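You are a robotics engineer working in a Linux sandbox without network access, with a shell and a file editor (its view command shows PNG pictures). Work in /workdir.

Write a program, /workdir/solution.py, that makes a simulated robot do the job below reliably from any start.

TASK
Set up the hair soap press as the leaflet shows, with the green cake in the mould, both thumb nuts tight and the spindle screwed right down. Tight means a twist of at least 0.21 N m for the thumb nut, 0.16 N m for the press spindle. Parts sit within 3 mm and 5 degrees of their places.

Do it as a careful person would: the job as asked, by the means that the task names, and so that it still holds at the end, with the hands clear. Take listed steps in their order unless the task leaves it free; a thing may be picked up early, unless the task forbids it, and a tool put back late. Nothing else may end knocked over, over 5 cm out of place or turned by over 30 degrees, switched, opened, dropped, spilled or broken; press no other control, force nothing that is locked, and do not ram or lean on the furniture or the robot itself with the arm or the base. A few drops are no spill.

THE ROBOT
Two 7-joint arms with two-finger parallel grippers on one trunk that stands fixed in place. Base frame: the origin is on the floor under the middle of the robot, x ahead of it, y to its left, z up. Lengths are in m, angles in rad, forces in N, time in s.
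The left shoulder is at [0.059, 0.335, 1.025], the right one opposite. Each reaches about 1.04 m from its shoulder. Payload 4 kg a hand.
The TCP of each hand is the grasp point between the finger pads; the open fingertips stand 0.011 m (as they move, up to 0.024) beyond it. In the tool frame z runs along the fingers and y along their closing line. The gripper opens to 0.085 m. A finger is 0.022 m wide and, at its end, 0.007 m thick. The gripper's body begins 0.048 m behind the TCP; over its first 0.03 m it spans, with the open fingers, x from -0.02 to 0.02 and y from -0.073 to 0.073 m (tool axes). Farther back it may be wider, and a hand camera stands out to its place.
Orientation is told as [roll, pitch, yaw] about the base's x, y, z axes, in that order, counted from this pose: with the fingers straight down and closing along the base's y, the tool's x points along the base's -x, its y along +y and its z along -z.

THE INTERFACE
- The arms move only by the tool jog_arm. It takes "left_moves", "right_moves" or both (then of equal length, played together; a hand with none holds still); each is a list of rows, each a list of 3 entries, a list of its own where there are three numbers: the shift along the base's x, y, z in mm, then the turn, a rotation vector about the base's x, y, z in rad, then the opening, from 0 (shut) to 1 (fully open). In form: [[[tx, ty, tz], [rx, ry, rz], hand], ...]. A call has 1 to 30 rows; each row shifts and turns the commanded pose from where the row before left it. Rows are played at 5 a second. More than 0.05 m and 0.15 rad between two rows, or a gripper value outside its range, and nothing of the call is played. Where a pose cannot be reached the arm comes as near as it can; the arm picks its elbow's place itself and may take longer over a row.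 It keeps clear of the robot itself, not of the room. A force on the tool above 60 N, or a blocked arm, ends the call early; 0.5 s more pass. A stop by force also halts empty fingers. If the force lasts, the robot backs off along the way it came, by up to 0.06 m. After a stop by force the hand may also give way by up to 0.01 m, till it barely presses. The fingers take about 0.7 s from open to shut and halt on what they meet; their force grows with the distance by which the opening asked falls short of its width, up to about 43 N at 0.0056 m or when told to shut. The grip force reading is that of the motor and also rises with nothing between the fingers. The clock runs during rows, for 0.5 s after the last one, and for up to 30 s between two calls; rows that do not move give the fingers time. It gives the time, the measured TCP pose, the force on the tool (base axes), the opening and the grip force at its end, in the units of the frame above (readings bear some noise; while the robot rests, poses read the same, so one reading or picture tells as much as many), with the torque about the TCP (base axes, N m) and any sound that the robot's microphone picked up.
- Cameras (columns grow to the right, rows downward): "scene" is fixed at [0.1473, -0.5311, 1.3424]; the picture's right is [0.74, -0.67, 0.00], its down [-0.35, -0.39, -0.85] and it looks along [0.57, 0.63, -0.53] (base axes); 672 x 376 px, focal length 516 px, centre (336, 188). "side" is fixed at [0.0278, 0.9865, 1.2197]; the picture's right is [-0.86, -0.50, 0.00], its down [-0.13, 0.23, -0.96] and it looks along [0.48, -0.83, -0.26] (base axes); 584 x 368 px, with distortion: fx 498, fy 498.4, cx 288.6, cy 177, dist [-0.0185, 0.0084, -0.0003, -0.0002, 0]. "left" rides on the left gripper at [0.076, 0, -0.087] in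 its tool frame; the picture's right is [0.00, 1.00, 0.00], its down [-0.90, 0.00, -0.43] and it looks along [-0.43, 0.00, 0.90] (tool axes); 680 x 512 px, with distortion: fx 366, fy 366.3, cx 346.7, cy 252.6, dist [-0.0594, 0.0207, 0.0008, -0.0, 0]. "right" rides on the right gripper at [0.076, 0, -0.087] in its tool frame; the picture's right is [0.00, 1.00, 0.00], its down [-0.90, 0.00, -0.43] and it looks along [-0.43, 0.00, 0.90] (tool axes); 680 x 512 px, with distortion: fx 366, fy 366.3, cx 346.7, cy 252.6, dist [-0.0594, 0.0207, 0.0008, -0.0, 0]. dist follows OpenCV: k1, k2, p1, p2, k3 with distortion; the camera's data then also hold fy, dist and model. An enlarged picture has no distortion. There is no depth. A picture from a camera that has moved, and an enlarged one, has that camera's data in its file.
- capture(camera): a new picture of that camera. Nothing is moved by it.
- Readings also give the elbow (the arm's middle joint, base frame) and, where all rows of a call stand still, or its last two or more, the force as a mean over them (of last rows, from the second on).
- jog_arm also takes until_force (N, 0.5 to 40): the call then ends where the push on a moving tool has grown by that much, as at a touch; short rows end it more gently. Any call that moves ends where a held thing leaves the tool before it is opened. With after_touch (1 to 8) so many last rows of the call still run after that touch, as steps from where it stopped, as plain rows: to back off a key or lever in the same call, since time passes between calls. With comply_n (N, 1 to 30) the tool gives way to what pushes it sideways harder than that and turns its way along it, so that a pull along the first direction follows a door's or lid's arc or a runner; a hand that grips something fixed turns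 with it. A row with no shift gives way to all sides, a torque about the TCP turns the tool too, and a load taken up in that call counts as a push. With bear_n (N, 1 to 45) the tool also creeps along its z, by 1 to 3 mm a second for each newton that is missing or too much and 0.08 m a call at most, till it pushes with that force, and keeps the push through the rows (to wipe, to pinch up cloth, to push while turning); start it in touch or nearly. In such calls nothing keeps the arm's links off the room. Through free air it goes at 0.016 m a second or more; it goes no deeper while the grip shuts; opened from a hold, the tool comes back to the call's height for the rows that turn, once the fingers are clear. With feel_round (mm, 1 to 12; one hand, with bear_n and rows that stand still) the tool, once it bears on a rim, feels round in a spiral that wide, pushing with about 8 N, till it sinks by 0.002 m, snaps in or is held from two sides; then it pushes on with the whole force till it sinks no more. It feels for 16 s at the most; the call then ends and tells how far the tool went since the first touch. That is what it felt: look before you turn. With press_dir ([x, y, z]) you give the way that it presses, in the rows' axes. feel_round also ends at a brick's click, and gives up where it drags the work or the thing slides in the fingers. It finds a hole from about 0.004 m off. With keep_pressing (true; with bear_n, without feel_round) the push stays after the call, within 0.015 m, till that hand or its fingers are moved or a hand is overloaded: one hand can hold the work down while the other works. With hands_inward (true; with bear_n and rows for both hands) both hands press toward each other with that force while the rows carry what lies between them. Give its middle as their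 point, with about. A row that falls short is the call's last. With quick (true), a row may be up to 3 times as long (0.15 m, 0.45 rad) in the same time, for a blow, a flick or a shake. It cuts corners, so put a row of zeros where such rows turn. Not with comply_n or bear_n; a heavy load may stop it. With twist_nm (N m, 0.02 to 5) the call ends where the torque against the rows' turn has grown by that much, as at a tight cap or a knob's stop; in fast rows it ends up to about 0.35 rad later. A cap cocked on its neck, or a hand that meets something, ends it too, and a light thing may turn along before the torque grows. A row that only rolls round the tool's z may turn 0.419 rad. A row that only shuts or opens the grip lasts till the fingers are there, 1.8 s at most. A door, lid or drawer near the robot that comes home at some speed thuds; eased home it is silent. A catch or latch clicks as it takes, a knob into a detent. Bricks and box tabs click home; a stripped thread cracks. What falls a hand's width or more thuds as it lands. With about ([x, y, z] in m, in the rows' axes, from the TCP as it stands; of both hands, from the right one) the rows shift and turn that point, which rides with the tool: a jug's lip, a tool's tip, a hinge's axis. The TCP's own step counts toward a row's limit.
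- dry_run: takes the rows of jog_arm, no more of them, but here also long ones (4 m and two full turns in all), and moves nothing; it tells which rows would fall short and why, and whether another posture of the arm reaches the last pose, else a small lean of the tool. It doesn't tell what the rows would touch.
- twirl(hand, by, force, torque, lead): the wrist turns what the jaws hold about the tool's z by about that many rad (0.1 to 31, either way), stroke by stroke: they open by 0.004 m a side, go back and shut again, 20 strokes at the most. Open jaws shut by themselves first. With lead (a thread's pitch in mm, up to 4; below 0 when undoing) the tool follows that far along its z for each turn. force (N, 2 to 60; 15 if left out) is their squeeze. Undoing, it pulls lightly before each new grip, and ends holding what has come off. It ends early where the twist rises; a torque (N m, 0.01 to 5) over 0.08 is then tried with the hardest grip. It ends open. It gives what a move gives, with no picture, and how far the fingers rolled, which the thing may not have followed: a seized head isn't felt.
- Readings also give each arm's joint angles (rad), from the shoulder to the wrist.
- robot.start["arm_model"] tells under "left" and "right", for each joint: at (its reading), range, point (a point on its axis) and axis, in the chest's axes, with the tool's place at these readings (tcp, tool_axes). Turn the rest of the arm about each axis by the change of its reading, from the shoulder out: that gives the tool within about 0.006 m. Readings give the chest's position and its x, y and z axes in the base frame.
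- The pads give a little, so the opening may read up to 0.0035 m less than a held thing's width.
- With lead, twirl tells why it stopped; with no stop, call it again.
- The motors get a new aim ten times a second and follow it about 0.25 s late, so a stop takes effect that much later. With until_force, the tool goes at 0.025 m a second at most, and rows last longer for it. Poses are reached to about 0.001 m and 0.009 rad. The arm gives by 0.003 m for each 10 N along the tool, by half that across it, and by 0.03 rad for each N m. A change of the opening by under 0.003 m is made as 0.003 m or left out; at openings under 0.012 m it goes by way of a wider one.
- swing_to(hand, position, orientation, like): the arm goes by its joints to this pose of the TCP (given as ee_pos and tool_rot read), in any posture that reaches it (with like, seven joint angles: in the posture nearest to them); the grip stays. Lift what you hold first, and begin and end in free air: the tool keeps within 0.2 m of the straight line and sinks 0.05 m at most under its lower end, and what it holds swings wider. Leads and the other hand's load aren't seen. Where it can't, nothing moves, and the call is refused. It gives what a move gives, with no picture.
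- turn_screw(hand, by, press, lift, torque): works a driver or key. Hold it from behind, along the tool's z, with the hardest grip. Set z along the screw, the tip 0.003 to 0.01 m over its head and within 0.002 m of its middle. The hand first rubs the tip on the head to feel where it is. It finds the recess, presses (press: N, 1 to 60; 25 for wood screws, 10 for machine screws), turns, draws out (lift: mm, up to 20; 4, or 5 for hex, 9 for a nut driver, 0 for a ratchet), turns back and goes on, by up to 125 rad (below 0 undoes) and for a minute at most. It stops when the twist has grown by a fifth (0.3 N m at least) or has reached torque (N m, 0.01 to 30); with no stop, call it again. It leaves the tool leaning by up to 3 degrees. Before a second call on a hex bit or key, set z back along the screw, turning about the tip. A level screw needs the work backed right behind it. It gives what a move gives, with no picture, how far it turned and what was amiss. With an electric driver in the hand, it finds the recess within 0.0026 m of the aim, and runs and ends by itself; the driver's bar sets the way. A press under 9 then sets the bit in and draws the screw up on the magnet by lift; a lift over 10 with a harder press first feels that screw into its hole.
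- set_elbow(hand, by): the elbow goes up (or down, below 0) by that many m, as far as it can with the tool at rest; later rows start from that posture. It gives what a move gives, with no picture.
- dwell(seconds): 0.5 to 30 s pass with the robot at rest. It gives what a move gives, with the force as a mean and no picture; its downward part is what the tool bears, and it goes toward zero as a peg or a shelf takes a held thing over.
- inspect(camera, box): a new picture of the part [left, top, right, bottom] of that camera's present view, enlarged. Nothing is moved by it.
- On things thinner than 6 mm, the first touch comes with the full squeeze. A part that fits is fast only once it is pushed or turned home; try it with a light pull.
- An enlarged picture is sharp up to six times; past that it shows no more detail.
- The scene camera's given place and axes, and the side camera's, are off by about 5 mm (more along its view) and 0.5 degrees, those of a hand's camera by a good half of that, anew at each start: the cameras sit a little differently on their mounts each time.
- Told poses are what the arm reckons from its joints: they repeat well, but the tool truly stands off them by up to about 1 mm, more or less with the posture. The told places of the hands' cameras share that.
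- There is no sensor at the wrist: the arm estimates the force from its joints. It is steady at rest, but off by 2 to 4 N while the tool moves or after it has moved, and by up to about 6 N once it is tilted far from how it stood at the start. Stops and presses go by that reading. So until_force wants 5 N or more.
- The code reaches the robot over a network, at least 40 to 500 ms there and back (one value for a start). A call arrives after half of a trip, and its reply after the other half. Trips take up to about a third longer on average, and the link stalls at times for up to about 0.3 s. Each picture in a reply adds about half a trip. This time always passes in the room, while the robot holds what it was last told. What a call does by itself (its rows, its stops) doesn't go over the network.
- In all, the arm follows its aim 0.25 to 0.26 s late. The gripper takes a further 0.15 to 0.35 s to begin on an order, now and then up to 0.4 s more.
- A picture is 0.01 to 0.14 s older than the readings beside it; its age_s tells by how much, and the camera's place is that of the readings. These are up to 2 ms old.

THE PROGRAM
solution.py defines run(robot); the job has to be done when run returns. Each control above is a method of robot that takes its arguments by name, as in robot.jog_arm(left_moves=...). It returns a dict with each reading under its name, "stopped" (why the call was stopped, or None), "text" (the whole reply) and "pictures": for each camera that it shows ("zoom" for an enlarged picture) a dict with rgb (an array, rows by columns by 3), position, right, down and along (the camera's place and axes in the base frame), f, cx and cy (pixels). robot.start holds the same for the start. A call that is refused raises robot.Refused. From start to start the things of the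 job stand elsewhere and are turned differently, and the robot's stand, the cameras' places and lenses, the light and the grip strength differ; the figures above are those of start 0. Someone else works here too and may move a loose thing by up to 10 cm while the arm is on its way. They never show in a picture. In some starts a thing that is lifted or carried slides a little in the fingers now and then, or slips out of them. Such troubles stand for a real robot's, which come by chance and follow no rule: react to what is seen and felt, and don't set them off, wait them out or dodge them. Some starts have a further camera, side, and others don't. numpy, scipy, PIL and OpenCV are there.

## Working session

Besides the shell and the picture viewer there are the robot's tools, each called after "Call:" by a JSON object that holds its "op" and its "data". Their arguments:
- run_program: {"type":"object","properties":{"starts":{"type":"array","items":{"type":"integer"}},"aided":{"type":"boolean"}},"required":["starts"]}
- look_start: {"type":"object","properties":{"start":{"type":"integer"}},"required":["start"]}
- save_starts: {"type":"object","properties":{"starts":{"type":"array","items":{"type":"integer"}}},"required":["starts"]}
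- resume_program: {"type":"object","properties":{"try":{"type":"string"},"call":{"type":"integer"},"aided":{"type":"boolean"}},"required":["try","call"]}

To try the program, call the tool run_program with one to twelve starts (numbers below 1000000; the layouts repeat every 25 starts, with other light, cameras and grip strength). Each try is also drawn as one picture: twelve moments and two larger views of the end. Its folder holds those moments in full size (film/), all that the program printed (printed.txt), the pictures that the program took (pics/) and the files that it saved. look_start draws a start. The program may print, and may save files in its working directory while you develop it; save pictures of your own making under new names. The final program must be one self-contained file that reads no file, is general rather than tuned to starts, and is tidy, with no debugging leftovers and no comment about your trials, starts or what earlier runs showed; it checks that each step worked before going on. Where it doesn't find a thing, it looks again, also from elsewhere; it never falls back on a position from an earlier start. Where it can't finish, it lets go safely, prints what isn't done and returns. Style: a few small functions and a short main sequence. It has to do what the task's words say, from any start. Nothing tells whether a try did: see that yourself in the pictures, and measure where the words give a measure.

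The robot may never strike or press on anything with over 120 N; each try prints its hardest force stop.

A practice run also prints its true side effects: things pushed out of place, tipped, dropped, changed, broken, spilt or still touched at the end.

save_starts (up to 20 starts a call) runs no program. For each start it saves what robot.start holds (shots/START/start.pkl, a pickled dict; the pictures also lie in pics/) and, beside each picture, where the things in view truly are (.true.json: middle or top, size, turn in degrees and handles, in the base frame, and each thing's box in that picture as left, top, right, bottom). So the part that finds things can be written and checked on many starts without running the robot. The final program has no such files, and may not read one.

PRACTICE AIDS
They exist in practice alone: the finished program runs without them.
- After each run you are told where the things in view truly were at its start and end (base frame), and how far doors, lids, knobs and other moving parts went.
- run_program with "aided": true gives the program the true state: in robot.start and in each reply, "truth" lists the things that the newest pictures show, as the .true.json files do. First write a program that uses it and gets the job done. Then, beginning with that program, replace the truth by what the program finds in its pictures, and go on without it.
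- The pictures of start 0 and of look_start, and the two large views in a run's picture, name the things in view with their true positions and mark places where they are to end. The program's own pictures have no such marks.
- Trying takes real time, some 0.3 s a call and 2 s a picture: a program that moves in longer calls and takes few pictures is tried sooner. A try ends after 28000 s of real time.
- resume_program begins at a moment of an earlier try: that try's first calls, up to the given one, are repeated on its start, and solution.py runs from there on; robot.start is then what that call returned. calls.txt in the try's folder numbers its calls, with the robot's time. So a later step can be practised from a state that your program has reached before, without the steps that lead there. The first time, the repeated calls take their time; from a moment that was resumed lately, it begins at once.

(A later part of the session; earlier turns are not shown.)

```bash
cd /workdir; ls; wc -l src/*.py dev/hooks.py
```

```text
dev
pics
runs
shots
solution.py
src
start0
tr.py
   82 src/a_head.py
  184 src/b_shapes.py
  191 src/c_vision.py
  148 src/d_arm.py
   79 src/e_plan.py
  134 src/f_bench.py
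  283 src/g_job.py
   94 dev/hooks.py
 1195 total
```

```bash
cd /workdir; cat src/a_head.py src/b_shapes.py
```

```text
"""Sets up the hair soap press: die, ring, cake, piston, bridge, two thumb nuts and the spindle.

Every part is found and measured by fitting a model of its edges to the hand cameras' pictures.
Lengths are in m and angles in rad. A part's own frame has its origin in the middle of its underside.
"""
from collections import namedtuple
from contextlib import suppress
from functools import lru_cache
from itertools import combinations, product

import cv2
import numpy as np
from numpy.linalg import norm
from scipy.spatial.transform import Rotation

MM, DEG = 0.001, np.pi / 180
UP = np.array([0.0, 0.0, 1.0])
TABLE_TOP, TABLE_EDGE = 0.745, 0.495


class Trouble(Exception):
    """A step did not work."""


# ---------------------------------------------------------------- poses

class Pose:
    """A rigid motion; `a @ b` chains two of them, or moves the points b."""

    def __init__(self, p=(0, 0, 0), R=np.eye(3)):
        self.p, self.R = np.array(p, float), np.array(R, float)

    def __matmul__(self, other):
        if isinstance(other, Pose):
            return Pose(self @ other.p, self.R @ other.R)
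        return np.asarray(other) @ self.R.T + self.p

    def __add__(self, shift):
        return Pose(self.p + shift, self.R)

    @property
    def inv(self):
        return Pose(-self.p @ self.R, self.R.T)

    @property
    def axis(self):
        return self.R[:, 2]

    @property
    def yaw(self):
        return np.arctan2(self.R[1, 0], self.R[0, 0])

    @property
    def tilt(self):
        return np.arccos(np.clip(self.R[2, 2], -1, 1))


def turn(x=0.0, y=0.0, z=0.0):
    return Rotation.from_rotvec([x, y, z]).as_matrix()


def rotation_between(a, b):
    return Rotation.from_matrix(b @ a.T).as_rotvec()


def level(angle):
    return np.array([np.cos(angle), np.sin(angle), 0.0])


def wrap(angle):
    return (angle + np.pi) % (2 * np.pi) - np.pi


def hand_axes(heading, lean):
    """Tool axes with the camera on the side of `heading` and the fingers leaning that way."""
    return turn(z=heading) @ turn(y=-lean) @ np.diag([1.0, -1.0, -1.0])


def grid(*axes):
    return np.stack(np.meshgrid(*axes, indexing="ij"), -1).reshape(-1, len(axes))


# ---------------------------------------------------------------- the things (sizes in mm)

def circle(r, z, x=0.0, lobes=0.0, count=None):
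    a = np.linspace(0, 2 * np.pi, (count or int(np.clip(4 * r, 20, 60))) + 1)
    r = r + lobes * np.cos(6 * a)
    return np.c_[x + r * np.cos(a), r * np.sin(a), z + 0 * a]


def line(a, b, step=5.0):
    return np.linspace(a, b, int(norm(np.subtract(b, a)) / step) + 2)


def rectangle(length, width, z, corner):
    x, y = length / 2, width / 2
    return [edge for s in (1, -1) for edge in (line([corner - x, s * y, z], [x - corner, s * y, z]),
                                               line([s * x, corner - y, z], [s * x, y - corner, z]))]


def anyhow(r, g, b, usual):
    return g >= 0


def red(r, g, b, usual):
    return (r > 1.6 * g) & (r > 1.7 * b)


def lime(r, g, b, usual):
    return (g > 0.95 * r) & (g > 1.3 * b) & (r > 1.15 * b)


def green(r, g, b, usual):
    return (g > 1.08 * r) & (g > 1.04 * b)


def white(r, g, b, usual):
    return (np.minimum(r, b) > 0.72 * np.maximum(r, b)) & (g > np.minimum(1.1 * usual, 225))


def black(r, g, b, usual):
    return (g < 0.6 * usual) & (g < 1.2 * np.maximum(r, b)) & (r < 1.25 * b)


def yellow(r, g, b, usual):
    return (g > 1.7 * b) & (g > 0.65 * r)


def pink(r, g, b, usual):
    return (r > 1.15 * g) & (b > g)


class Shape:
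    """A thing's sharp edges, its upright barrels (x, radius, foot, top, lobes) and a block (length, width, top).

    For the first search it has a round mark (radius, height), a test of its colour and its likely turns.
    """

    def __init__(self, name, edges, barrels=(), block=None, mark=None, tint=anyhow, turns=(np.eye(3),), middle=None,
                 steady=2.5 * DEG, bore=-np.inf, sure=0.42):
        self.name, self.tint, self.turns, self.steady, self.bore, self.sure = name, tint, turns, steady, bore * MM, sure
        self.points = np.vstack([(e[1:] + e[:-1]) / 2 for e in edges]) * MM
        self.tangents = np.vstack([np.diff(e, axis=0) for e in edges])
        self.tangents /= norm(self.tangents, axis=1, keepdims=True)
        self.barrels = [np.r_[barrel, 0][:5] * MM for barrel in barrels]
        self.block = block and np.array(block) * MM
        self.mark = mark and np.array(mark) * MM
        self.height = self.points[:, 2].max()
        self.middle = UP * (middle * MM if middle else self.height / 2)
        self.radius = norm(self.points - self.middle, axis=1).max()
        self.breadth = self.points[:, 1].max()
        self.spots = (grid((-0.4, 0.4), (-0.25, 0.25), [1]) * self.block if not mark and block
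                      else self.middle + circle(0.55 * self.breadth, 0, count=6)[1:])

    def posed(self, middle, R):
        return Pose(middle - R @ self.middle, R)

    def hides(self, points, eye):
        """Which points (own frame) the barrels hide from the eye."""
        ray, hidden, skin = eye - points, np.zeros(len(points), bool), 0.4 * MM
        for x, r, foot, top, lobes in self.barrels:
            ends = (np.array([[foot + skin], [top - skin]]) - points[:, 2]) / (ray[:, 2] + 1e-12)
            enter, leave = np.maximum(ends.min(0), 0), ends.max(0)
            offset = points[:, :2] - [x, 0]
            nearest = np.clip(-(offset * ray[:, :2]).sum(1) / (ray[:, :2] ** 2 + 1e-12).sum(1), enter, leave)
            u, v = (offset + nearest[:, None] * ray[:, :2]).T
            hidden |= (leave > enter) & (np.hypot(u, v) < r + lobes * np.cos(6 * np.arctan2(v, u)) - skin)
        exits = points + ray * (self.height - points[:, 2:]) / (ray[:, 2:] + 1e-12)
        return hidden & (np.maximum(norm(points[:, :2], axis=1) - skin, norm(exits[:, :2], axis=1) + skin) > self.bore)

    def outline(self, eye):
        """The points and tangents of the edges and flanks that show from the eye (own frame)."""
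        points, tangents = [self.points], [self.tangents]
        for x, r, foot, top, lobes in self.barrels:
            if np.hypot(eye[0] - x, eye[1]) > max(1.2 * r, 0.2 * abs(eye[2])):
                rim, z = circle(r, 0, x, lobes, 120), np.arange(foot + 1.5 * MM, top - MM, 2 * MM)
                bearing = np.angle(((rim - eye) @ (1, 1j, 0)) / (x - eye @ (1, 1j, 0)))
                for flank in rim[[bearing.argmin(), bearing.argmax()]]:
                    points.append(flank + z[:, None] * UP)
                    tangents.append(np.tile(UP, (len(z), 1)))
        points, tangents = np.vstack(points), np.vstack(tangents)
        shown = ~self.hides(points, eye)
        return points[shown], tangents[shown]


class Thing:
    """A shape at a pose."""

    def __init__(self, shape, pose):
        self.shape, self.pose = shape, pose

    @property
    def middle(self):
        return self.pose @ self.shape.middle

    @property
    def points(self):
        return self.pose @ self.shape.points

    def gaps(self, points):
        """How far each point is outside the thing."""
        points, block = self.pose.inv @ points, self.shape.block
        gaps = [np.c_[np.hypot(points[:, 0] - x, points[:, 1]) - r - lobes, abs(points[:, 2] - (foot + top) / 2)
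                      - (top - foot) / 2] for x, r, foot, top, lobes in self.shape.barrels]
        if block is not None:
            gaps.append(abs(points - UP * block / 2) - block / 2)
        gaps = np.min([norm(np.maximum(gap, 0), axis=1) + np.minimum(gap.max(1), 0) for gap in gaps], axis=0)
        return np.maximum(gaps, self.shape.bore - np.hypot(points[:, 0], points[:, 1]))

    def hides(self, points, eye):
        rays = (eye - points) / norm(eye - points, axis=1, keepdims=True)
        way = points[:, None] + np.arange(0.001, 0.13, 0.005)[:, None] * rays[:, None]
        return (self.gaps(way.reshape(-1, 3)).reshape(len(points), -1) < -0.3 * MM).any(1)


def yaws(count, span=np.pi):
    return [turn(z=a) for a in np.arange(count) * span / count]


def tipped(tilt, count):
    return [R @ turn(y=tilt) for R in yaws(count, 2 * np.pi)]


def box(name, length, width, top, corner=1, holes=(), **more):
    edges = rectangle(length, width, top, corner) + [circle(r, top, x) for x, r in holes]
    return Shape(name, edges, block=(length, width, top), **{"turns": yaws(45), **more})


POST = 70
ASKEW = [np.eye(3)] + tipped(15 * DEG, 8) + tipped(27 * DEG, 8)
LEANING = [R @ turn(z=-Pose(R=R).yaw) for R in ASKEW + tipped(7 * DEG, 8)]
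BASE = Shape("press base",
             rectangle(182.9, 109.2, 13.8, 12) + [circle(30.9, 12.6)]
             + [circle(r, z, x) for x in (POST, -POST) for r, z in ((8, 84.6), (3, 107.6))],
             [(x, *post) for x in (POST, -POST) for post in ((8, 14, 84.6), (3.9, 84.6, 107))],
             block=(184, 110, 14), mark=(30.5, 13), tint=green, turns=yaws(45), middle=13, steady=10 * DEG)
DIE = Shape("flower die", [circle(29.5, 1), circle(29.5, 7.8), circle(24.5, 16.5), circle(23.3, 17.8)],
            [(0, 29.5, 0, 7.8), (0, 24.5, 8, 16.5)], mark=(29.5, 8), tint=white, turns=ASKEW)
RING = Shape("mould ring", [circle(29, 0.5), circle(29.05, 43.9), circle(26.2, 43.9)],
             [(0, 29, 0, 43.5)], mark=(28, 44), turns=ASKEW, bore=25)
CAKE = Shape("soap cake", [circle(22.3, 2), circle(22.2, 20.4)],
             [(0, 22.35, 1, 20.4)], mark=(22.5, 20), tint=lime, turns=ASKEW)
PISTON = Shape("press piston", [circle(24.4, 0.7), circle(24.4, 15.4), circle(10.6, 30.8)],
               [(0, 24.45, 0, 15.4), (0, 10.8, 16, 30.8)], mark=(24.5, 15), tint=red, turns=ASKEW)
BRIDGE = box("press bridge", 172, 32, 14, 7, ((0, 6.6), (POST, 4.9), (-POST, 4.9)), mark=(6.6, 14), steady=6 * DEG)
NUT = Shape("thumb nut", [circle(13.55, 14), circle(4.35, 14), circle(13.7, 2), circle(4.35, 0, count=40)],
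            [(0, 13.7, 1, 13.8)], mark=(14, 13), turns=ASKEW[:9], steady=7 * DEG, bore=4.35)
SPINDLE = Shape("press spindle",
                [circle(r, z, 0, 0.08 * r, 36) for r, z in ((18.05, 38), (20, 40), (20, 52), (18.05, 54))]
                + [circle(11, 18), circle(11, 23), circle(3.7, 0.6)],
                [(0, 3.7, 0.6, 3), (0, 5.6, 3, 18), (0, 11, 18, 23), (0, 6, 23, 38), (0, 20, 40, 52, 1.6)],
                mark=(19, 25), tint=black, middle=46, sure=0.24,
                turns=[R @ spin for R in [np.eye(3)] + tipped(66 * DEG, 24) + tipped(90 * DEG, 24)
                       for spin in yaws(3, 60 * DEG)])
BOARD = box("work board", 530, 500, 9, turns=[turn(z=a * DEG) for a in range(-8, 9)])
TABLE = box("table", 900, 2000, 30)
LEAFLET = box("leaflet", 120, 420, 290)
STAND = box("parts stand", 70, 70, 25, 6, [(0, 6.5)], turns=yaws(24, 90 * DEG))
CARTON = box("hair oil carton", 72, 24, 22, tint=yellow)
BAR = box("shampoo bar", 56, 40, 20, tint=pink)
PADS = Shape("finger pads", [line(np.multiply(a, (1, s, 1)), np.multiply(b, (1, s, 1)), 1.2) for s in (1, -1) for a, b in (
    ((10.6, 44.62, -23), (10.6, 44.62, 5)), ((10.6, 49.68, -23), (10.6, 49.68, 5)),
    ((10.6, 45.3, -25.4), (10.6, 49, -25.4)), ((10.6, 45.3, 9.01), (10.6, 49, 9.01)),
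    ((-5, 42.55, 11.36), (5, 42.55, 11.36)), ((-10.6, 42.55, -12), (-10.6, 42.55, 5)))])
```

```bash
cd /workdir; cat src/c_vision.py src/d_arm.py
```

```text
# ---------------------------------------------------------------- seeing

# How firmly a fit holds to its first guess in x, y, z and in the turns about them.
FREE = np.array([0.02, 0.02, 0.02, 1e-4, 1e-4, 1e-5])
STEADY = np.array([0.02, 0.02, 0.02, 1e3, 1e3, 1e-5])
SLIDING = np.array([0.02, 0.02, 1e5, 1e3, 1e3, 1e-5])


def fingertip(opening):
    """How far the fingertips stand beyond the TCP."""
    return np.sqrt(0.0571 ** 2 - (opening / 2 - 0.0055) ** 2) - 0.0325


class View:
    """An enlarged picture from a hand camera, with the camera's pose."""

    def __init__(self, picture, camera):
        self.camera, self.f, self.centre = camera, picture["f"], np.array([picture["cx"], picture["cy"]]) - 0.5
        self.rgb = cv2.GaussianBlur(picture["rgb"].astype(np.float32), (0, 0), 1.0)
        self.free = np.pad(np.ones(np.subtract(self.rgb.shape[:2], 6), np.uint8), 3)
        self.usual, self.fields, self.screens = np.median(self.rgb[..., 1]), {}, []

    def project(self, points):
        local = self.camera.inv @ points
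        depth = np.maximum(local[..., 2], 0.005)
        return self.centre + self.f * local[..., :2] / depth[..., None], depth

    def aside(self, a, b):
        """How far apart two points are across the line of sight."""
        ray = a - self.camera.p
        return norm(np.cross(b - a, ray)) / norm(ray)

    def block_out(self, *corners):
        """Marks what a convex body hides."""
        pixels = np.clip(self.project(np.vstack(corners))[0], -2e4, 2e4).astype(np.int32)
        cv2.fillConvexPoly(self.free, cv2.convexHull(pixels), 0)
        self.fields = {}

    def block_out_hand(self, tool, opening):
        inner, tip = opening / 2 - 0.4 * MM, fingertip(opening) + 0.5 * MM
        for s in (1, -1):
            self.block_out(tool @ grid((-0.0115, 0.0115), (s * inner, s * (inner + 0.009)), (tip - 0.04, tip)))
            self.block_out(tool @ grid((-0.014, 0.014), (s * inner, s * (inner + 0.016)), [tip - 0.038]),
                           tool @ grid((-0.02, 0.02), (s * 0.01, s * 0.075), [-0.062]))
        self.block_out(tool @ grid((-0.02, 0.02), (-0.07, 0.07), (-0.08, -0.055)))

    @staticmethod
    def sample(image, pixels):
        flat = pixels.reshape(-1, pixels.shape[-2], 2).astype(np.float32)
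        return cv2.remap(image, flat, None, cv2.INTER_LINEAR).reshape(pixels.shape[:-1] + image.shape[2:])

    def field(self, blur):
        """The direction of the picture's edges as a double angle, weak where there are none."""
        blur = round(np.clip(blur, 0.8, 14) ** 0.5 * 3) ** 2 / 9
        if blur not in self.fields:
            gx, gy = (cv2.Sobel(self.rgb, -1, *d) / 8 for d in ((1, 0), (0, 1)))
            tensor = np.stack([(gx * gx - gy * gy).sum(2), (2 * gx * gy).sum(2), (gx * gx + gy * gy).sum(2)], -1)
            tensor = cv2.GaussianBlur(tensor / np.sqrt(tensor[..., 2:] + 4), (0, 0), blur)
            self.fields[blur] = tensor[..., :2] / (tensor[..., 2:] + 4 / blur ** 0.5) * self.free[..., None]
        return self.fields[blur]

    def outline(self, shape, pose):
        """The shape's visible edge points, their pixels and depths, and the edges' normals in the picture."""
        points, tangents = shape.outline(pose.inv @ self.camera.p)
        for screen in self.screens:
            shown = ~screen.hides(pose @ points, self.camera.p) | (screen.shape is shape)
            if shown.any():
                points, tangents = points[shown], tangents[shown]
        pixels, depth = self.project(pose @ points)
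        along = self.project(pose @ (points + 1e-4 * tangents))[0] - pixels
        return pose @ points, pixels, depth, along[:, ::-1] * (-1, 1) / (norm(along, axis=1, keepdims=True) + 1e-12)

    def agreement(self, shape, pose, shifts, slack):
        """For each shift of the pose: the summed agreement with the picture's edges, and the points seen."""
        points, _, depth, normal = self.outline(shape, pose)
        pixels = self.project(points + shifts[:, None])[0]
        double = np.c_[normal[:, 0] ** 2 - normal[:, 1] ** 2, 2 * normal[:, 0] * normal[:, 1]].astype(np.float32)
        found = self.sample(self.field(slack * self.f / depth.mean()), pixels)
        return np.array([np.einsum("spk,pk->s", found, double), self.sample(self.free, pixels).sum(1)])

    def misses(self, shape, pose, reach):
        """The outline's points, the normals of the planes of sight through the edges near them, and their misses."""
        points, pixels, depth, normal = self.outline(shape, pose)
        span = np.clip(reach * self.f / depth.mean(), 2.5, 40)
        steps = np.arange(-span - 1, span + 1.1, 0.5)
        across = pixels[:, None] + steps[:, None] * normal[:, None]
        profile = sum(self.sample(self.rgb, across + a * normal[:, None, ::-1] * (-1, 1)) for a in (-2, 0, 2)) / 3
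        slope = norm(profile[:, 2:] - profile[:, :-2], axis=2) * self.sample(self.free, across)[:, 1:-1]
        before, at, after, steps = slope[:, :-2], slope[:, 1:-1], slope[:, 2:], steps[2:-2]
        merit = ((at > before) & (at >= after) & (at > 2.5)) * np.sqrt(at) * np.exp(-(steps / span) ** 2)
        best = np.arange(len(points)), merit.argmax(1)
        offset = steps[best[1]] + 0.25 * (before - after)[best] / np.minimum((before - 2 * at + after)[best], -1e-6)
        planes = np.c_[normal, -((normal * (pixels - self.centre)).sum(1) + offset) / self.f] @ self.camera.R.T
        good = (merit[best] > 0) & (self.sample(self.free, pixels) > 0)
        return points[good], planes[good], ((points - self.camera.p) * planes).sum(1)[good]


def agreement(views, shape, pose, shifts=np.zeros((1, 3)), slack=0.0, least=0.4):
    """From 0 to 1: how well the shape's edges lie on those in the pictures, for each shift of the pose."""
    total, seen = sum(view.agreement(shape, pose, shifts, slack) for view in views)
    return total / np.maximum(seen, least * len(shape.points))


def robust_step(jacobian, misses, scale, stiffness, moved=0.0):
    """The step that cancels most misses, against a spring that pulls back to where the fit began."""
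    step = np.zeros(len(stiffness))
    for _ in range(4):
        weighted = jacobian.T / (1 + ((misses + jacobian @ step) / scale) ** 2)
        step = -np.linalg.solve(weighted @ jacobian + np.diag(stiffness), weighted @ misses + stiffness * moved)
    return step


def refine(views, shape, pose, reach=3 * MM, stiffness=FREE):
    """Draws the shape's edges onto those in the pictures."""
    moved = np.zeros(6)
    for reach in np.geomspace(reach, 0.4 * MM, 9):
        points, planes, misses = map(np.concatenate, zip(*(view.misses(shape, pose, reach) for view in views)))
        middle = pose @ shape.middle
        step = robust_step(np.c_[planes, np.cross(points - middle, planes)], misses, 0.3 * reach, stiffness, moved)
        pose, moved = shape.posed(middle + step[:3], turn(*step[3:]) @ pose.R), moved + step
    return pose


def tinted(views, shape, pose, shifts=np.zeros((1, 3))):
    """From 0 to 1: how much of what the views show of the shape has its colour, for each shift of the pose."""
    hits = seen = 0
    for view in views:
        pixels = view.project(pose @ shape.spots + shifts[:, None])[0]
        free = view.sample(view.free, pixels)
        hits = hits + (free * shape.tint(*view.sample(view.rgb, pixels).transpose(2, 0, 1), view.usual)).sum(1)
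        seen = seen + free.sum(1)
    return hits / np.maximum(seen, len(shape.spots))


def likeness(views, shape, pose, shifts=np.zeros((1, 3)), slack=0.0):
    """The agreement of the edges, lessened where the colour is wrong, and none below the table's top."""
    above = (pose @ shape.points)[:, 2].min() + shifts[:, 2] > TABLE_TOP - 0.008
    return above * agreement(views, shape, pose, shifts, slack) * (0.4 + 0.6 * tinted(views, shape, pose, shifts))


def settle(views, shape, pose, reach=3 * MM):
    """The refined pose with its score; what stands nearly upright is taken to stand upright."""
    pose = refine(views, shape, pose, reach)
    if pose.tilt < shape.steady:
        upright = shape.posed(pose @ shape.middle, turn(*np.cross(pose.axis, UP)) @ pose.R)
        pose = refine(views, shape, upright, MM, STEADY)
    return likeness(views, shape, pose)[0], pose


def best(fits):
    return max(fits, key=lambda fit: fit[0])


def lattice(spread, step):
    return grid(*(np.arange(-round(s / step), round(s / step) + 1) * step for s in spread))


def locate(views, shape, middle, turns, spread, step, tries=6):
    """The best fit (score, pose) of the shape with its middle within `spread` (x, y, z) of a point."""
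    shifts, guesses = lattice(spread, step), []
    for R in turns:
        scores = likeness(views, shape, shape.posed(middle, R), shifts, 0.45 * step)
        guesses.append((scores.max(), shape.posed(middle + shifts[scores.argmax()], R)))
    guesses.sort(key=lambda guess: -guess[0])
    return best(settle(views, shape, pose, step) for _, pose in guesses[:tries])


def slide(view, thing):
    """The best fit (score, pose) of a thing whose height and tilt are known, and its place within a few mm."""
    shifts = lattice((0.004, 0.004, 0), 0.5 * MM)
    scores = agreement([view], thing.shape, thing.pose, shifts, 0.3 * MM)
    pose = refine([view], thing.shape, thing.pose + shifts[scores.argmax()], MM, SLIDING)
    return agreement([view], thing.shape, pose, least=0.08)[0], pose


def likely_places(views, shape, places, count):
    """The places (on the bench) over which the shape's mark, or else its outline, and its colour show best."""
    def merit(some):
        if shape.mark is None:
            return np.max([likeness(views, shape, Pose(some[0], R), some - some[0], 2 * MM) for R in shape.turns[::3]], 0)
        mark, shifts = Shape("mark", [circle(shape.mark[0] / MM, 0)]), some - some[0] + UP * (shape.mark[1] + 0.003)
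        return (agreement(views, mark, Pose(some[0]), shifts, 2 * MM)
                + tinted(views, shape, Pose(some[0] - shape.middle), shifts))

    merits, found = np.concatenate([merit(some) for some in np.array_split(places, len(places) // 3000 + 1)]), []
    for _ in range(count):
        found.append(places[merits.argmax()])
        merits[norm(places - found[-1], axis=1) < 0.022] = -1
    return found


# ---------------------------------------------------------------- the arms

WIDEST, HAND_LENGTH, WRIST_REACH = 0.085, 0.3095, 0.727
CAMERA = Pose((0.076, 0, -0.087), turn(y=-25.5 * DEG) @ turn(z=90 * DEG))
TOOL_AT_ZERO = np.diag([-1.0, 1.0, -1.0])
EASY_POSTURE = [-0.3, 0.6, -0.6, 1.5, 0.4, 1.2, 0.0]


def skin(low, high, step):
    points = grid(*(np.linspace(a, b, int((b - a) / step) + 2) for a, b in zip(low, high)))
    return points[((points == low) | (points == high)).any(1)]


@lru_cache(None)
def hand_points(opening):
    """Points on the outside of the hand, in the tool frame."""
    inner, tip = opening / 2 / MM, fingertip(opening) / MM
    half = np.vstack([skin((-11, inner, tip - 32), (11, inner + 7.5, tip), 4),
                      skin((-14, inner, -50), (14, inner + 22, tip - 32), 8),
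                      skin((-20, 0, -90), (20, 73, -48), 8), skin((-55, 0, -125), (38, 38, -85), 10),
                      skin((38, 0, -125), (100, 17, -78), 10), skin((-45, 0, -175), (85, 45, -125), 20),
                      skin((-50, 0, -330), (50, 50, -175), 30)])
    return np.vstack([half, half * (1, -1, 1)]) * MM


def aimed(point, distance, heading, lean):
    """The tool pose whose camera looks at the point from that distance."""
    R = hand_axes(heading, lean)
    return Pose(point - R @ (CAMERA @ (UP * distance)), R)


class Arm:
    """One arm with its tool pose as read and as commanded (aim), its camera and its load (posed in the tool frame)."""

    def __init__(self, robot, side):
        self.robot, self.side = robot, side
        self.sign = 1 if side == "left" else -1
        chest = Pose(robot.start["chest position"], np.transpose(robot.start["chest axes"]))
        self.shoulder = chest @ robot.start["arm_model"][side]["point"][1]
        self.camera, self.opening, self.load, self.taken_at = CAMERA, WIDEST, None, None
        self.read(robot.start)
        self.aim = self.tool

    def read(self, reply):
        """Takes in the readings, and tells whether the call was stopped."""
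        position, angles, self.width, self.force, self.torque = (
            np.array(reply[f"{self.side}_{name}"]) for name in ("ee_pos", "tool_rot", "grip_width", "force", "torque"))
        self.tool = Pose(position, Rotation.from_euler("xyz", angles).as_matrix() @ TOOL_AT_ZERO)
        return bool(reply.get("stopped"))

    def bearing(self, point):
        return np.arctan2(*(point - self.shoulder)[1::-1])

    def spare_reach(self, tool):
        return WRIST_REACH - norm(tool.p - HAND_LENGTH * tool.axis - self.shoulder)

    def unfold(self, tool):
        """Position, swing from straight down and twist from the outward bearing: in these terms paths are straight."""
        swing = np.cross(-UP, tool.axis) / np.sinc(np.arccos(np.clip(-tool.axis[2], -0.99, 1)) / np.pi)
        return np.r_[tool.p, swing[:2], wrap(Pose(R=turn(*-swing) @ tool.R).yaw - self.bearing(tool.p))]

    def between(self, start, end, step):
        a, b = self.unfold(start), self.unfold(end)
        turning = norm((b - a)[3:5]) + abs(b - a)[5] + 2 * norm((b - a)[:2])
        return [Pose(k[:3], turn(*k[3:5]) @ hand_axes(k[5] + self.bearing(k[:3]), 0))
                for k in np.linspace(a, b, int(max(norm((b - a)[:3]) / step, turning / 0.135)) + 2)[1:]]

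    def play(self, poses, **stops):
        """Goes through the poses, and tells whether something stopped the hand."""
        rows = [[((b.p - a.p) / MM).tolist(), rotation_between(a.R, b.R).tolist(), self.opening / WIDEST]
                for a, b in zip([self.aim] + poses, poses)]
        stopped = any(self.read(self.robot.jog_arm(**{f"{self.side}_moves": rows[first:first + 30]}, **stops))
                      for first in range(0, len(rows), 30))
        self.aim = self.tool if stopped else poses[-1]
        return stopped

    def follow(self, poses, **stops):
        """Goes through the poses in free air, and sees that it arrives."""
        watch(self, poses)  # dev
        if self.play(poses + poses[-1:], **stops):
            raise Trouble(f"the {self.side} arm was stopped on its way")
        shift, twist = self.tool.p - self.aim.p, rotation_between(self.aim.R, self.tool.R)
        trust = np.clip(norm(shift) / 0.003, 0.3, 1)
        self.aim = Pose(self.aim.p + trust * shift, turn(*trust * twist) @ self.aim.R)
        if norm(shift) > 0.012 or norm(twist) > 5 * DEG:
            raise Trouble(f"the {self.side} arm fell short")

    def move(self, *goals, step=0.035, **stops):
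        self.follow([pose for a, b in zip((self.aim,) + goals, goals) for pose in self.between(a, b, step)], **stops)

    def lower(self, height, force):
        """Lowers the tool slowly to that height, and tells whether it met something."""
        return self.play(self.between(self.aim, self.aim + UP * (height - self.aim.p[2]), 0.002), until_force=force)

    def grip(self, opening):
        self.opening = float(min(opening, WIDEST))
        self.play([self.aim] * 3)

    def raised(self, tool, ceiling):
        """The pose lifted till the hand and its load are above the ceiling."""
        points = np.vstack([hand_points(0.04), self.load.points]) if self.load else hand_points(0.04)
        return tool + UP * max(0.0, ceiling - (tool @ points)[:, 2].min())

    def travel(self, goal, ceiling):
        """Goes up above the ceiling, across, and carefully down to the goal."""
        top, end = self.raised(self.aim, ceiling), self.raised(goal, ceiling)
        self.move(top, *(self.raised(pose, ceiling) for pose in self.between(top, end, 0.03)))
        if end.p[2] > goal.p[2] + MM:
            self.move(goal, step=0.005, until_force=8)

    def swing(self, goal, ceiling):
        """Goes to a pose high over the bench, ending in an easy posture."""
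        self.opening = WIDEST
        self.move(self.raised(self.aim, ceiling + 0.06))
        angles = Rotation.from_matrix(goal.R @ TOOL_AT_ZERO).as_euler("xyz")
        try:
            self.read(self.robot.swing_to(hand=self.side, position=goal.p.tolist(), orientation=angles.tolist(),
                                          like=EASY_POSTURE))
            self.aim = self.tool
        except self.robot.Refused:
            self.travel(goal, ceiling)

    def view(self, box):
        picture = self.robot.inspect(camera=self.side, box=[int(k) for k in box])["pictures"]["zoom"]
        return View(picture, self.tool @ self.camera)

    def look(self, point, radius, at_load=False):
        """An enlarged picture of what lies within the radius of the point."""
        x, y, z = (self.tool @ self.camera).inv @ point
        centre = np.clip((345, 253) + 360 * np.array([x, y]) / z, (60, 45), (620, 467))
        half = max(45, 366 * radius / z) * np.array([4 / 3, 1])
        view = self.view([*np.maximum(centre - half, 0), *np.minimum(centre + half, (680, 512))])
        view.block_out_hand(self.tool, self.width)
        if self.load and not at_load:
            view.block_out(self.tool @ self.load.pose @ (1.05 * self.load.shape.points))
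        return view

    def calibrate(self):
        """Finds how the camera sits on the hand, from how it shows the open fingers."""
        views = [self.view(box) for box in ((110, 300, 290, 440), (410, 300, 590, 440))]
        camera, middle = views[0].camera, self.tool @ PADS.middle
        score, seen = best(locate(views, PADS, middle + camera.axis * depth, [self.tool.R], (6 * MM,) * 3, 1.5 * MM)
                           for depth in (-7 * MM, 0, 7 * MM))
        note("calibrated", self.side, score)  # dev
        if score > 0.6:
            self.camera = seen.inv @ camera
```

```bash
cd /workdir; cat src/e_plan.py src/f_bench.py
```

```text
# ---------------------------------------------------------------- choosing a grip

PLAY, STANDOFF = 0.012, 0.035


class Grip:
    """A way to hold a part, such that a point on the pads (across, back from the tip) is at (x, z) of the part."""

    def __init__(self, width, lean, pad, at, flipped=False, dislike=0.0):
        self.width, self.dislike = width * MM, dislike + lean / 50 + 0.5 * flipped
        R = hand_axes(0, lean * DEG)
        self.pose = Pose(np.array([at[0], 0, at[1]]) * MM - R @ (pad[0] * MM, 0, fingertip(self.width) - pad[1] * MM),
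                         R @ turn(z=np.pi * flipped))


def flank_grips(width, lowest):
    """Grips on an upright flank, with the fingers' lower corner at the height `lowest`."""
    return [Grip(width, lean, (-11, 0), (11 * (lean / 45 - 1), lowest)) for lean in (0, 12, 24, 36, 48)]


GRIPS = {
    DIE: flank_grips(49, 9.5), RING: flank_grips(58, 22), CAKE: flank_grips(45, 12), PISTON: flank_grips(22, 18.5),
    BRIDGE: flank_grips(32, 2.5), NUT: flank_grips(28, 2.5),
    SPINDLE: flank_grips(42, 38)
    + [Grip(42, lean, (0, 7), (0, 46), flipped) for lean in range(30, 91, 10) for flipped in (False, True)]
    + [Grip(22, lean, (0, 5), (0, 23.5), flipped, 1.5) for lean in (75, 90) for flipped in (False, True)],
}


def awkwardness(arm, tool, width, things, ceiling):
    """How hard it is to bring the hand to this pose and away again; infinite where it cannot be done."""
    spare = min(arm.spare_reach(tool), arm.spare_reach(arm.raised(tool, ceiling)))
    twist = abs(arm.unfold(tool)[5])
    if spare < 0 or twist > 150 * DEG:
        return np.inf
    shut, wide = tool @ hand_points(width), tool @ hand_points(width + PLAY)
    if any(thing.gaps(shut).min() < 0.3 * MM for thing in things):
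        return np.inf
    swept = np.vstack([wide + UP * 0.004 - tool.axis * back for back in (0, STANDOFF / 2, STANDOFF)])
    room = min(thing.gaps(swept).min() for thing in things)
    return 3 * max(0, 1 - room / 0.006) + max(0, 1 - spare / 0.03) + (twist / 2.2) ** 2 if room > MM else np.inf


def easiest(bench, arm, part, hold, width):
    """The (awkwardness, tool pose) of the best way round to hold the part so (tool pose in the part's frame)."""
    things, ceiling = bench.near(part), bench.ceiling + part.shape.height / 2
    tools = [part.pose @ Pose(R=spin) @ hold for spin in yaws(2 if part.shape is BRIDGE else 36, 2 * np.pi)]
    return min(((awkwardness(arm, tool, width, things, ceiling), tool) for tool in tools), key=lambda way: way[0])


def plan_carry(bench, arms, part, seated):
    """The arm, the grip and the tool pose with which the part is best taken so as to be seated."""
    ways = []
    for arm, grip in product(arms, GRIPS[part.shape]):
        taking, tool = easiest(bench, arm, part, grip.pose, grip.width)
        if taking < np.inf:
            ways.append((taking + easiest(bench, arm, seated, grip.pose, grip.width)[0] + grip.dislike, arm, grip, tool))
    cost, *way = min(ways + [(np.inf,)], key=lambda way: way[0])
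    if cost == np.inf:
        raise Trouble(f"no grip reaches both the {part.shape.name} and its place")
    note(f"plan {part.shape.name} cost {cost:.2f} {way[0].side} grip {GRIPS[part.shape].index(way[1])} lean {(np.pi-way[1].pose.tilt)/DEG:.0f}", way[0].unfold(way[2])[3:] / DEG)  # dev
    return way


def plan_strokes(bench, part, home):
    """The arm, the grip and the widest run of headings (from, to) for turning the part down to its home."""
    things, ways = bench.near(part), []
    for arm, grip in product(bench.arms, GRIPS[part.shape][:5]):
        headings = arm.bearing(home.p) + np.arange(-80, 81, 10) * DEG
        tools = [Pose(home.p, turn(z=heading)) @ grip.pose for heading in headings]
        easy = [awkwardness(arm, tool, grip.width, things, bench.ceiling) < 2 for tool in tools]
        ways += [(headings[b] - headings[a] - 0.5 * grip.dislike, arm, grip, (headings[b], headings[a]))
                 for a, b in combinations(range(len(easy)), 2) if all(easy[a:b + 1])]
    if not ways:
        raise Trouble(f"there is no room to turn the {part.shape.name}")
    note("strokes", best(ways)[1].side, "lean %.0f" % (180 - best(ways)[2].pose.tilt / DEG), np.array(best(ways)[3]) / DEG)  # dev
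    return best(ways)[1:]


# ---------------------------------------------------------------- the bench

LOOSE = (BRIDGE, DIE, PISTON, CAKE, RING, NUT, NUT, STAND, SPINDLE, BAR, CARTON)
LOOKOUTS = (((0.45, 0.2, 45), (0.60, 0.17, 25.5)), ((0.48, 0.33, 38), (0.57, 0.14, 30)))


def block_out(views, thing):
    for view in views:
        view.screens = []
        view.block_out(thing.middle + 1.06 * (thing.points - thing.middle))


class Bench:
    """The robot's arms, and what is known of the furniture, the loose things and the press with its seated parts."""

    def __init__(self, robot):
        self.arms, self.troubles = [Arm(robot, side) for side in ("left", "right")], (Trouble, robot.Refused)
        self.furniture, self.loose, self.press, self.surveys = [], [], [], 0

    @property
    def ceiling(self):
        """A height that clears all that stands on the board."""
        return max((thing.points[:, 2].max() for thing in self.loose + self.press), default=0.9) + 0.018

    def near(self, part):
        return [thing for thing in self.furniture + self.loose + self.press
                if thing is not part and thing.gaps(part.middle[None])[0] < 0.2]

    def park(self, arm):
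        pose = Pose((0.52, arm.sign * 0.5, 1.03), hand_axes(arm.sign * 20 * DEG, 0))
        if norm(arm.tool.p - pose.p) > 0.02:
            arm.swing(pose, self.ceiling)

    def lookout(self, arm, x, y, lean):
        R = hand_axes(0, lean * DEG)
        return Pose((x, arm.sign * y, 1.13) - R @ CAMERA.p, R)

    def overview(self, arm, x, y, lean):
        arm.swing(self.lookout(arm, x, y, lean), self.ceiling)
        view = arm.view((10, 8, 670, 504))
        view.block_out_hand(arm.tool, arm.width)
        view.block_out(grid((0.3, TABLE_EDGE + 0.005), (-0.8, 0.8), [TABLE_TOP]))
        return view

    def find(self, views, shape):
        """The best fit (score, pose) of the shape on the board or beside it."""
        step = 5 * MM if shape.mark is None else 3 * MM
        places = grid(np.arange(TABLE_EDGE + 0.01, 0.88, step), np.arange(-0.48, 0.48, step), [TABLE_TOP + 0.0045])
        places[:, 1] += self.furniture[0].pose.p[1]
        for thing in self.loose + self.press:
            if thing.shape in (BASE, STAND) and thing.shape is not shape:
                places[thing.gaps(places + UP * 0.008) < 0] += UP * thing.shape.block[2]
        rise, depth = (0.024, 0.008) if shape is SPINDLE else (shape.middle[2], 0.004)
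        return best(locate(views, shape, place + UP * rise, shape.turns, (0.012, 0.012, depth), 4 * MM)
                    for place in likely_places(views, shape, places, 3))

    def survey(self):
        """Looks over the bench with both hands, each time from elsewhere, and finds all things anew."""
        views = [self.overview(arm, *lookout) for lookout in LOOKOUTS[self.surveys % 2] for arm in self.arms]
        self.surveys, self.loose = self.surveys + 1, []
        keep("survey", views)  # dev
        if not self.furniture:
            board = locate(views, BOARD, np.array([0.78, 0, 0.75]), BOARD.turns, (0.06, 0.25, 0), 8 * MM)[1]
            board.p[2] = TABLE_TOP
            self.furniture = [Thing(BOARD, board), Thing(TABLE, Pose((0.94, 0, TABLE_TOP - TABLE.height))),
                              Thing(LEAFLET, board @ Pose((0.065, 0, 0), turn(y=15 * DEG)) @ Pose((0.06, 0, 0)))]
        for view in views:
            view.block_out(self.furniture[2].pose @ grid([-0.06], (-0.22, 0.22), (-0.02, 0.29)))
        if not (self.press and self.follow_press(views)):
            score, pose = self.find(views, BASE)
            log("survey", Thing(BASE, pose), score)  # dev
            self.press = self.press or [Thing(BASE, pose)]
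            self.move_press(pose @ Pose(R=turn(z=np.pi * (pose.R[:, 0] @ self.press[0].pose.R[:, 0] < 0))))
        missing = list(LOOSE)
        for part in self.press[1:]:
            missing.remove(part.shape)
            block_out(views, part)
        for shape in missing:
            score, pose = self.find(views, shape)
            log("survey", Thing(shape, pose), score)  # dev
            if score > 0.7 * shape.sure:
                self.loose.append(Thing(shape, pose))
                if shape is not STAND:
                    block_out(views, self.loose[-1])

    def close_views(self, arm, point, radius):
        """Pictures of the point from two sides, which change with each survey."""
        self.park(self.arms[arm is self.arms[0]])
        lean, views = np.interp(norm((point - arm.shoulder)[:2]), (0.5, 0.8, 1.0), (0, 28, 50)), []
        for aside, more in ((12, 24), (-8, 0)) if self.surveys % 2 else ((-20, 24), (15, 5)):
            heading = arm.bearing(point) + arm.sign * aside * DEG
            tool = aimed(point, max(0.25, 2.6 * radius), heading, (lean + more) * DEG)
            arm.travel(arm.raised(tool, self.ceiling), self.ceiling)
            views.append(arm.look(point, radius))
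        return views

    def measure(self, arm, part):
        """Looks closely at a loose part, and corrects its pose and those of its neighbours."""
        views = self.close_views(arm, part.middle, part.shape.radius / 2 + 0.06)
        keep("measure", views)  # dev
        for thing in [part] + [other for other in self.loose if other is not part and other.gaps(part.middle[None]) < 0.05]:
            shape, spread = thing.shape, 0.02 if thing.shape is SPINDLE else 0.012
            score, pose = locate(views, shape, thing.middle, [thing.pose.R, *shape.turns], (spread, spread, 0.012), 4 * MM)
            log("measure" if thing is part else "  neighbour", Thing(shape, pose), score)  # dev
            if score > shape.sure:
                thing.pose = pose
            elif thing is part:
                show(views[1], part)  # dev
                raise Trouble(f"the {shape.name} is not where it was")

    def move_press(self, pose):
        shift = pose @ self.press[0].pose.inv
        for part in self.press:
            part.pose = shift @ part.pose

    def follow_press(self, views):
        """Corrects the poses of the press and its parts, and tells whether it is still about where it was."""
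        for view in views:
            view.screens = self.press[1:]
        score, pose = settle(views, BASE, self.press[0].pose, 4 * MM)
        log("base", Thing(BASE, pose), score, self.press[0])  # dev
        if score > 0.2:
            self.move_press(pose)
        return score > 0.2

    def measure_press(self, arm):
        views = self.close_views(arm, self.press[0].pose @ (0, 0, 0.05), 0.105)
        keep("press", views)  # dev
        if not self.follow_press(views):
            show(views[1], self.press[0])  # dev
            raise Trouble("the press is not where it was")
        return views
```

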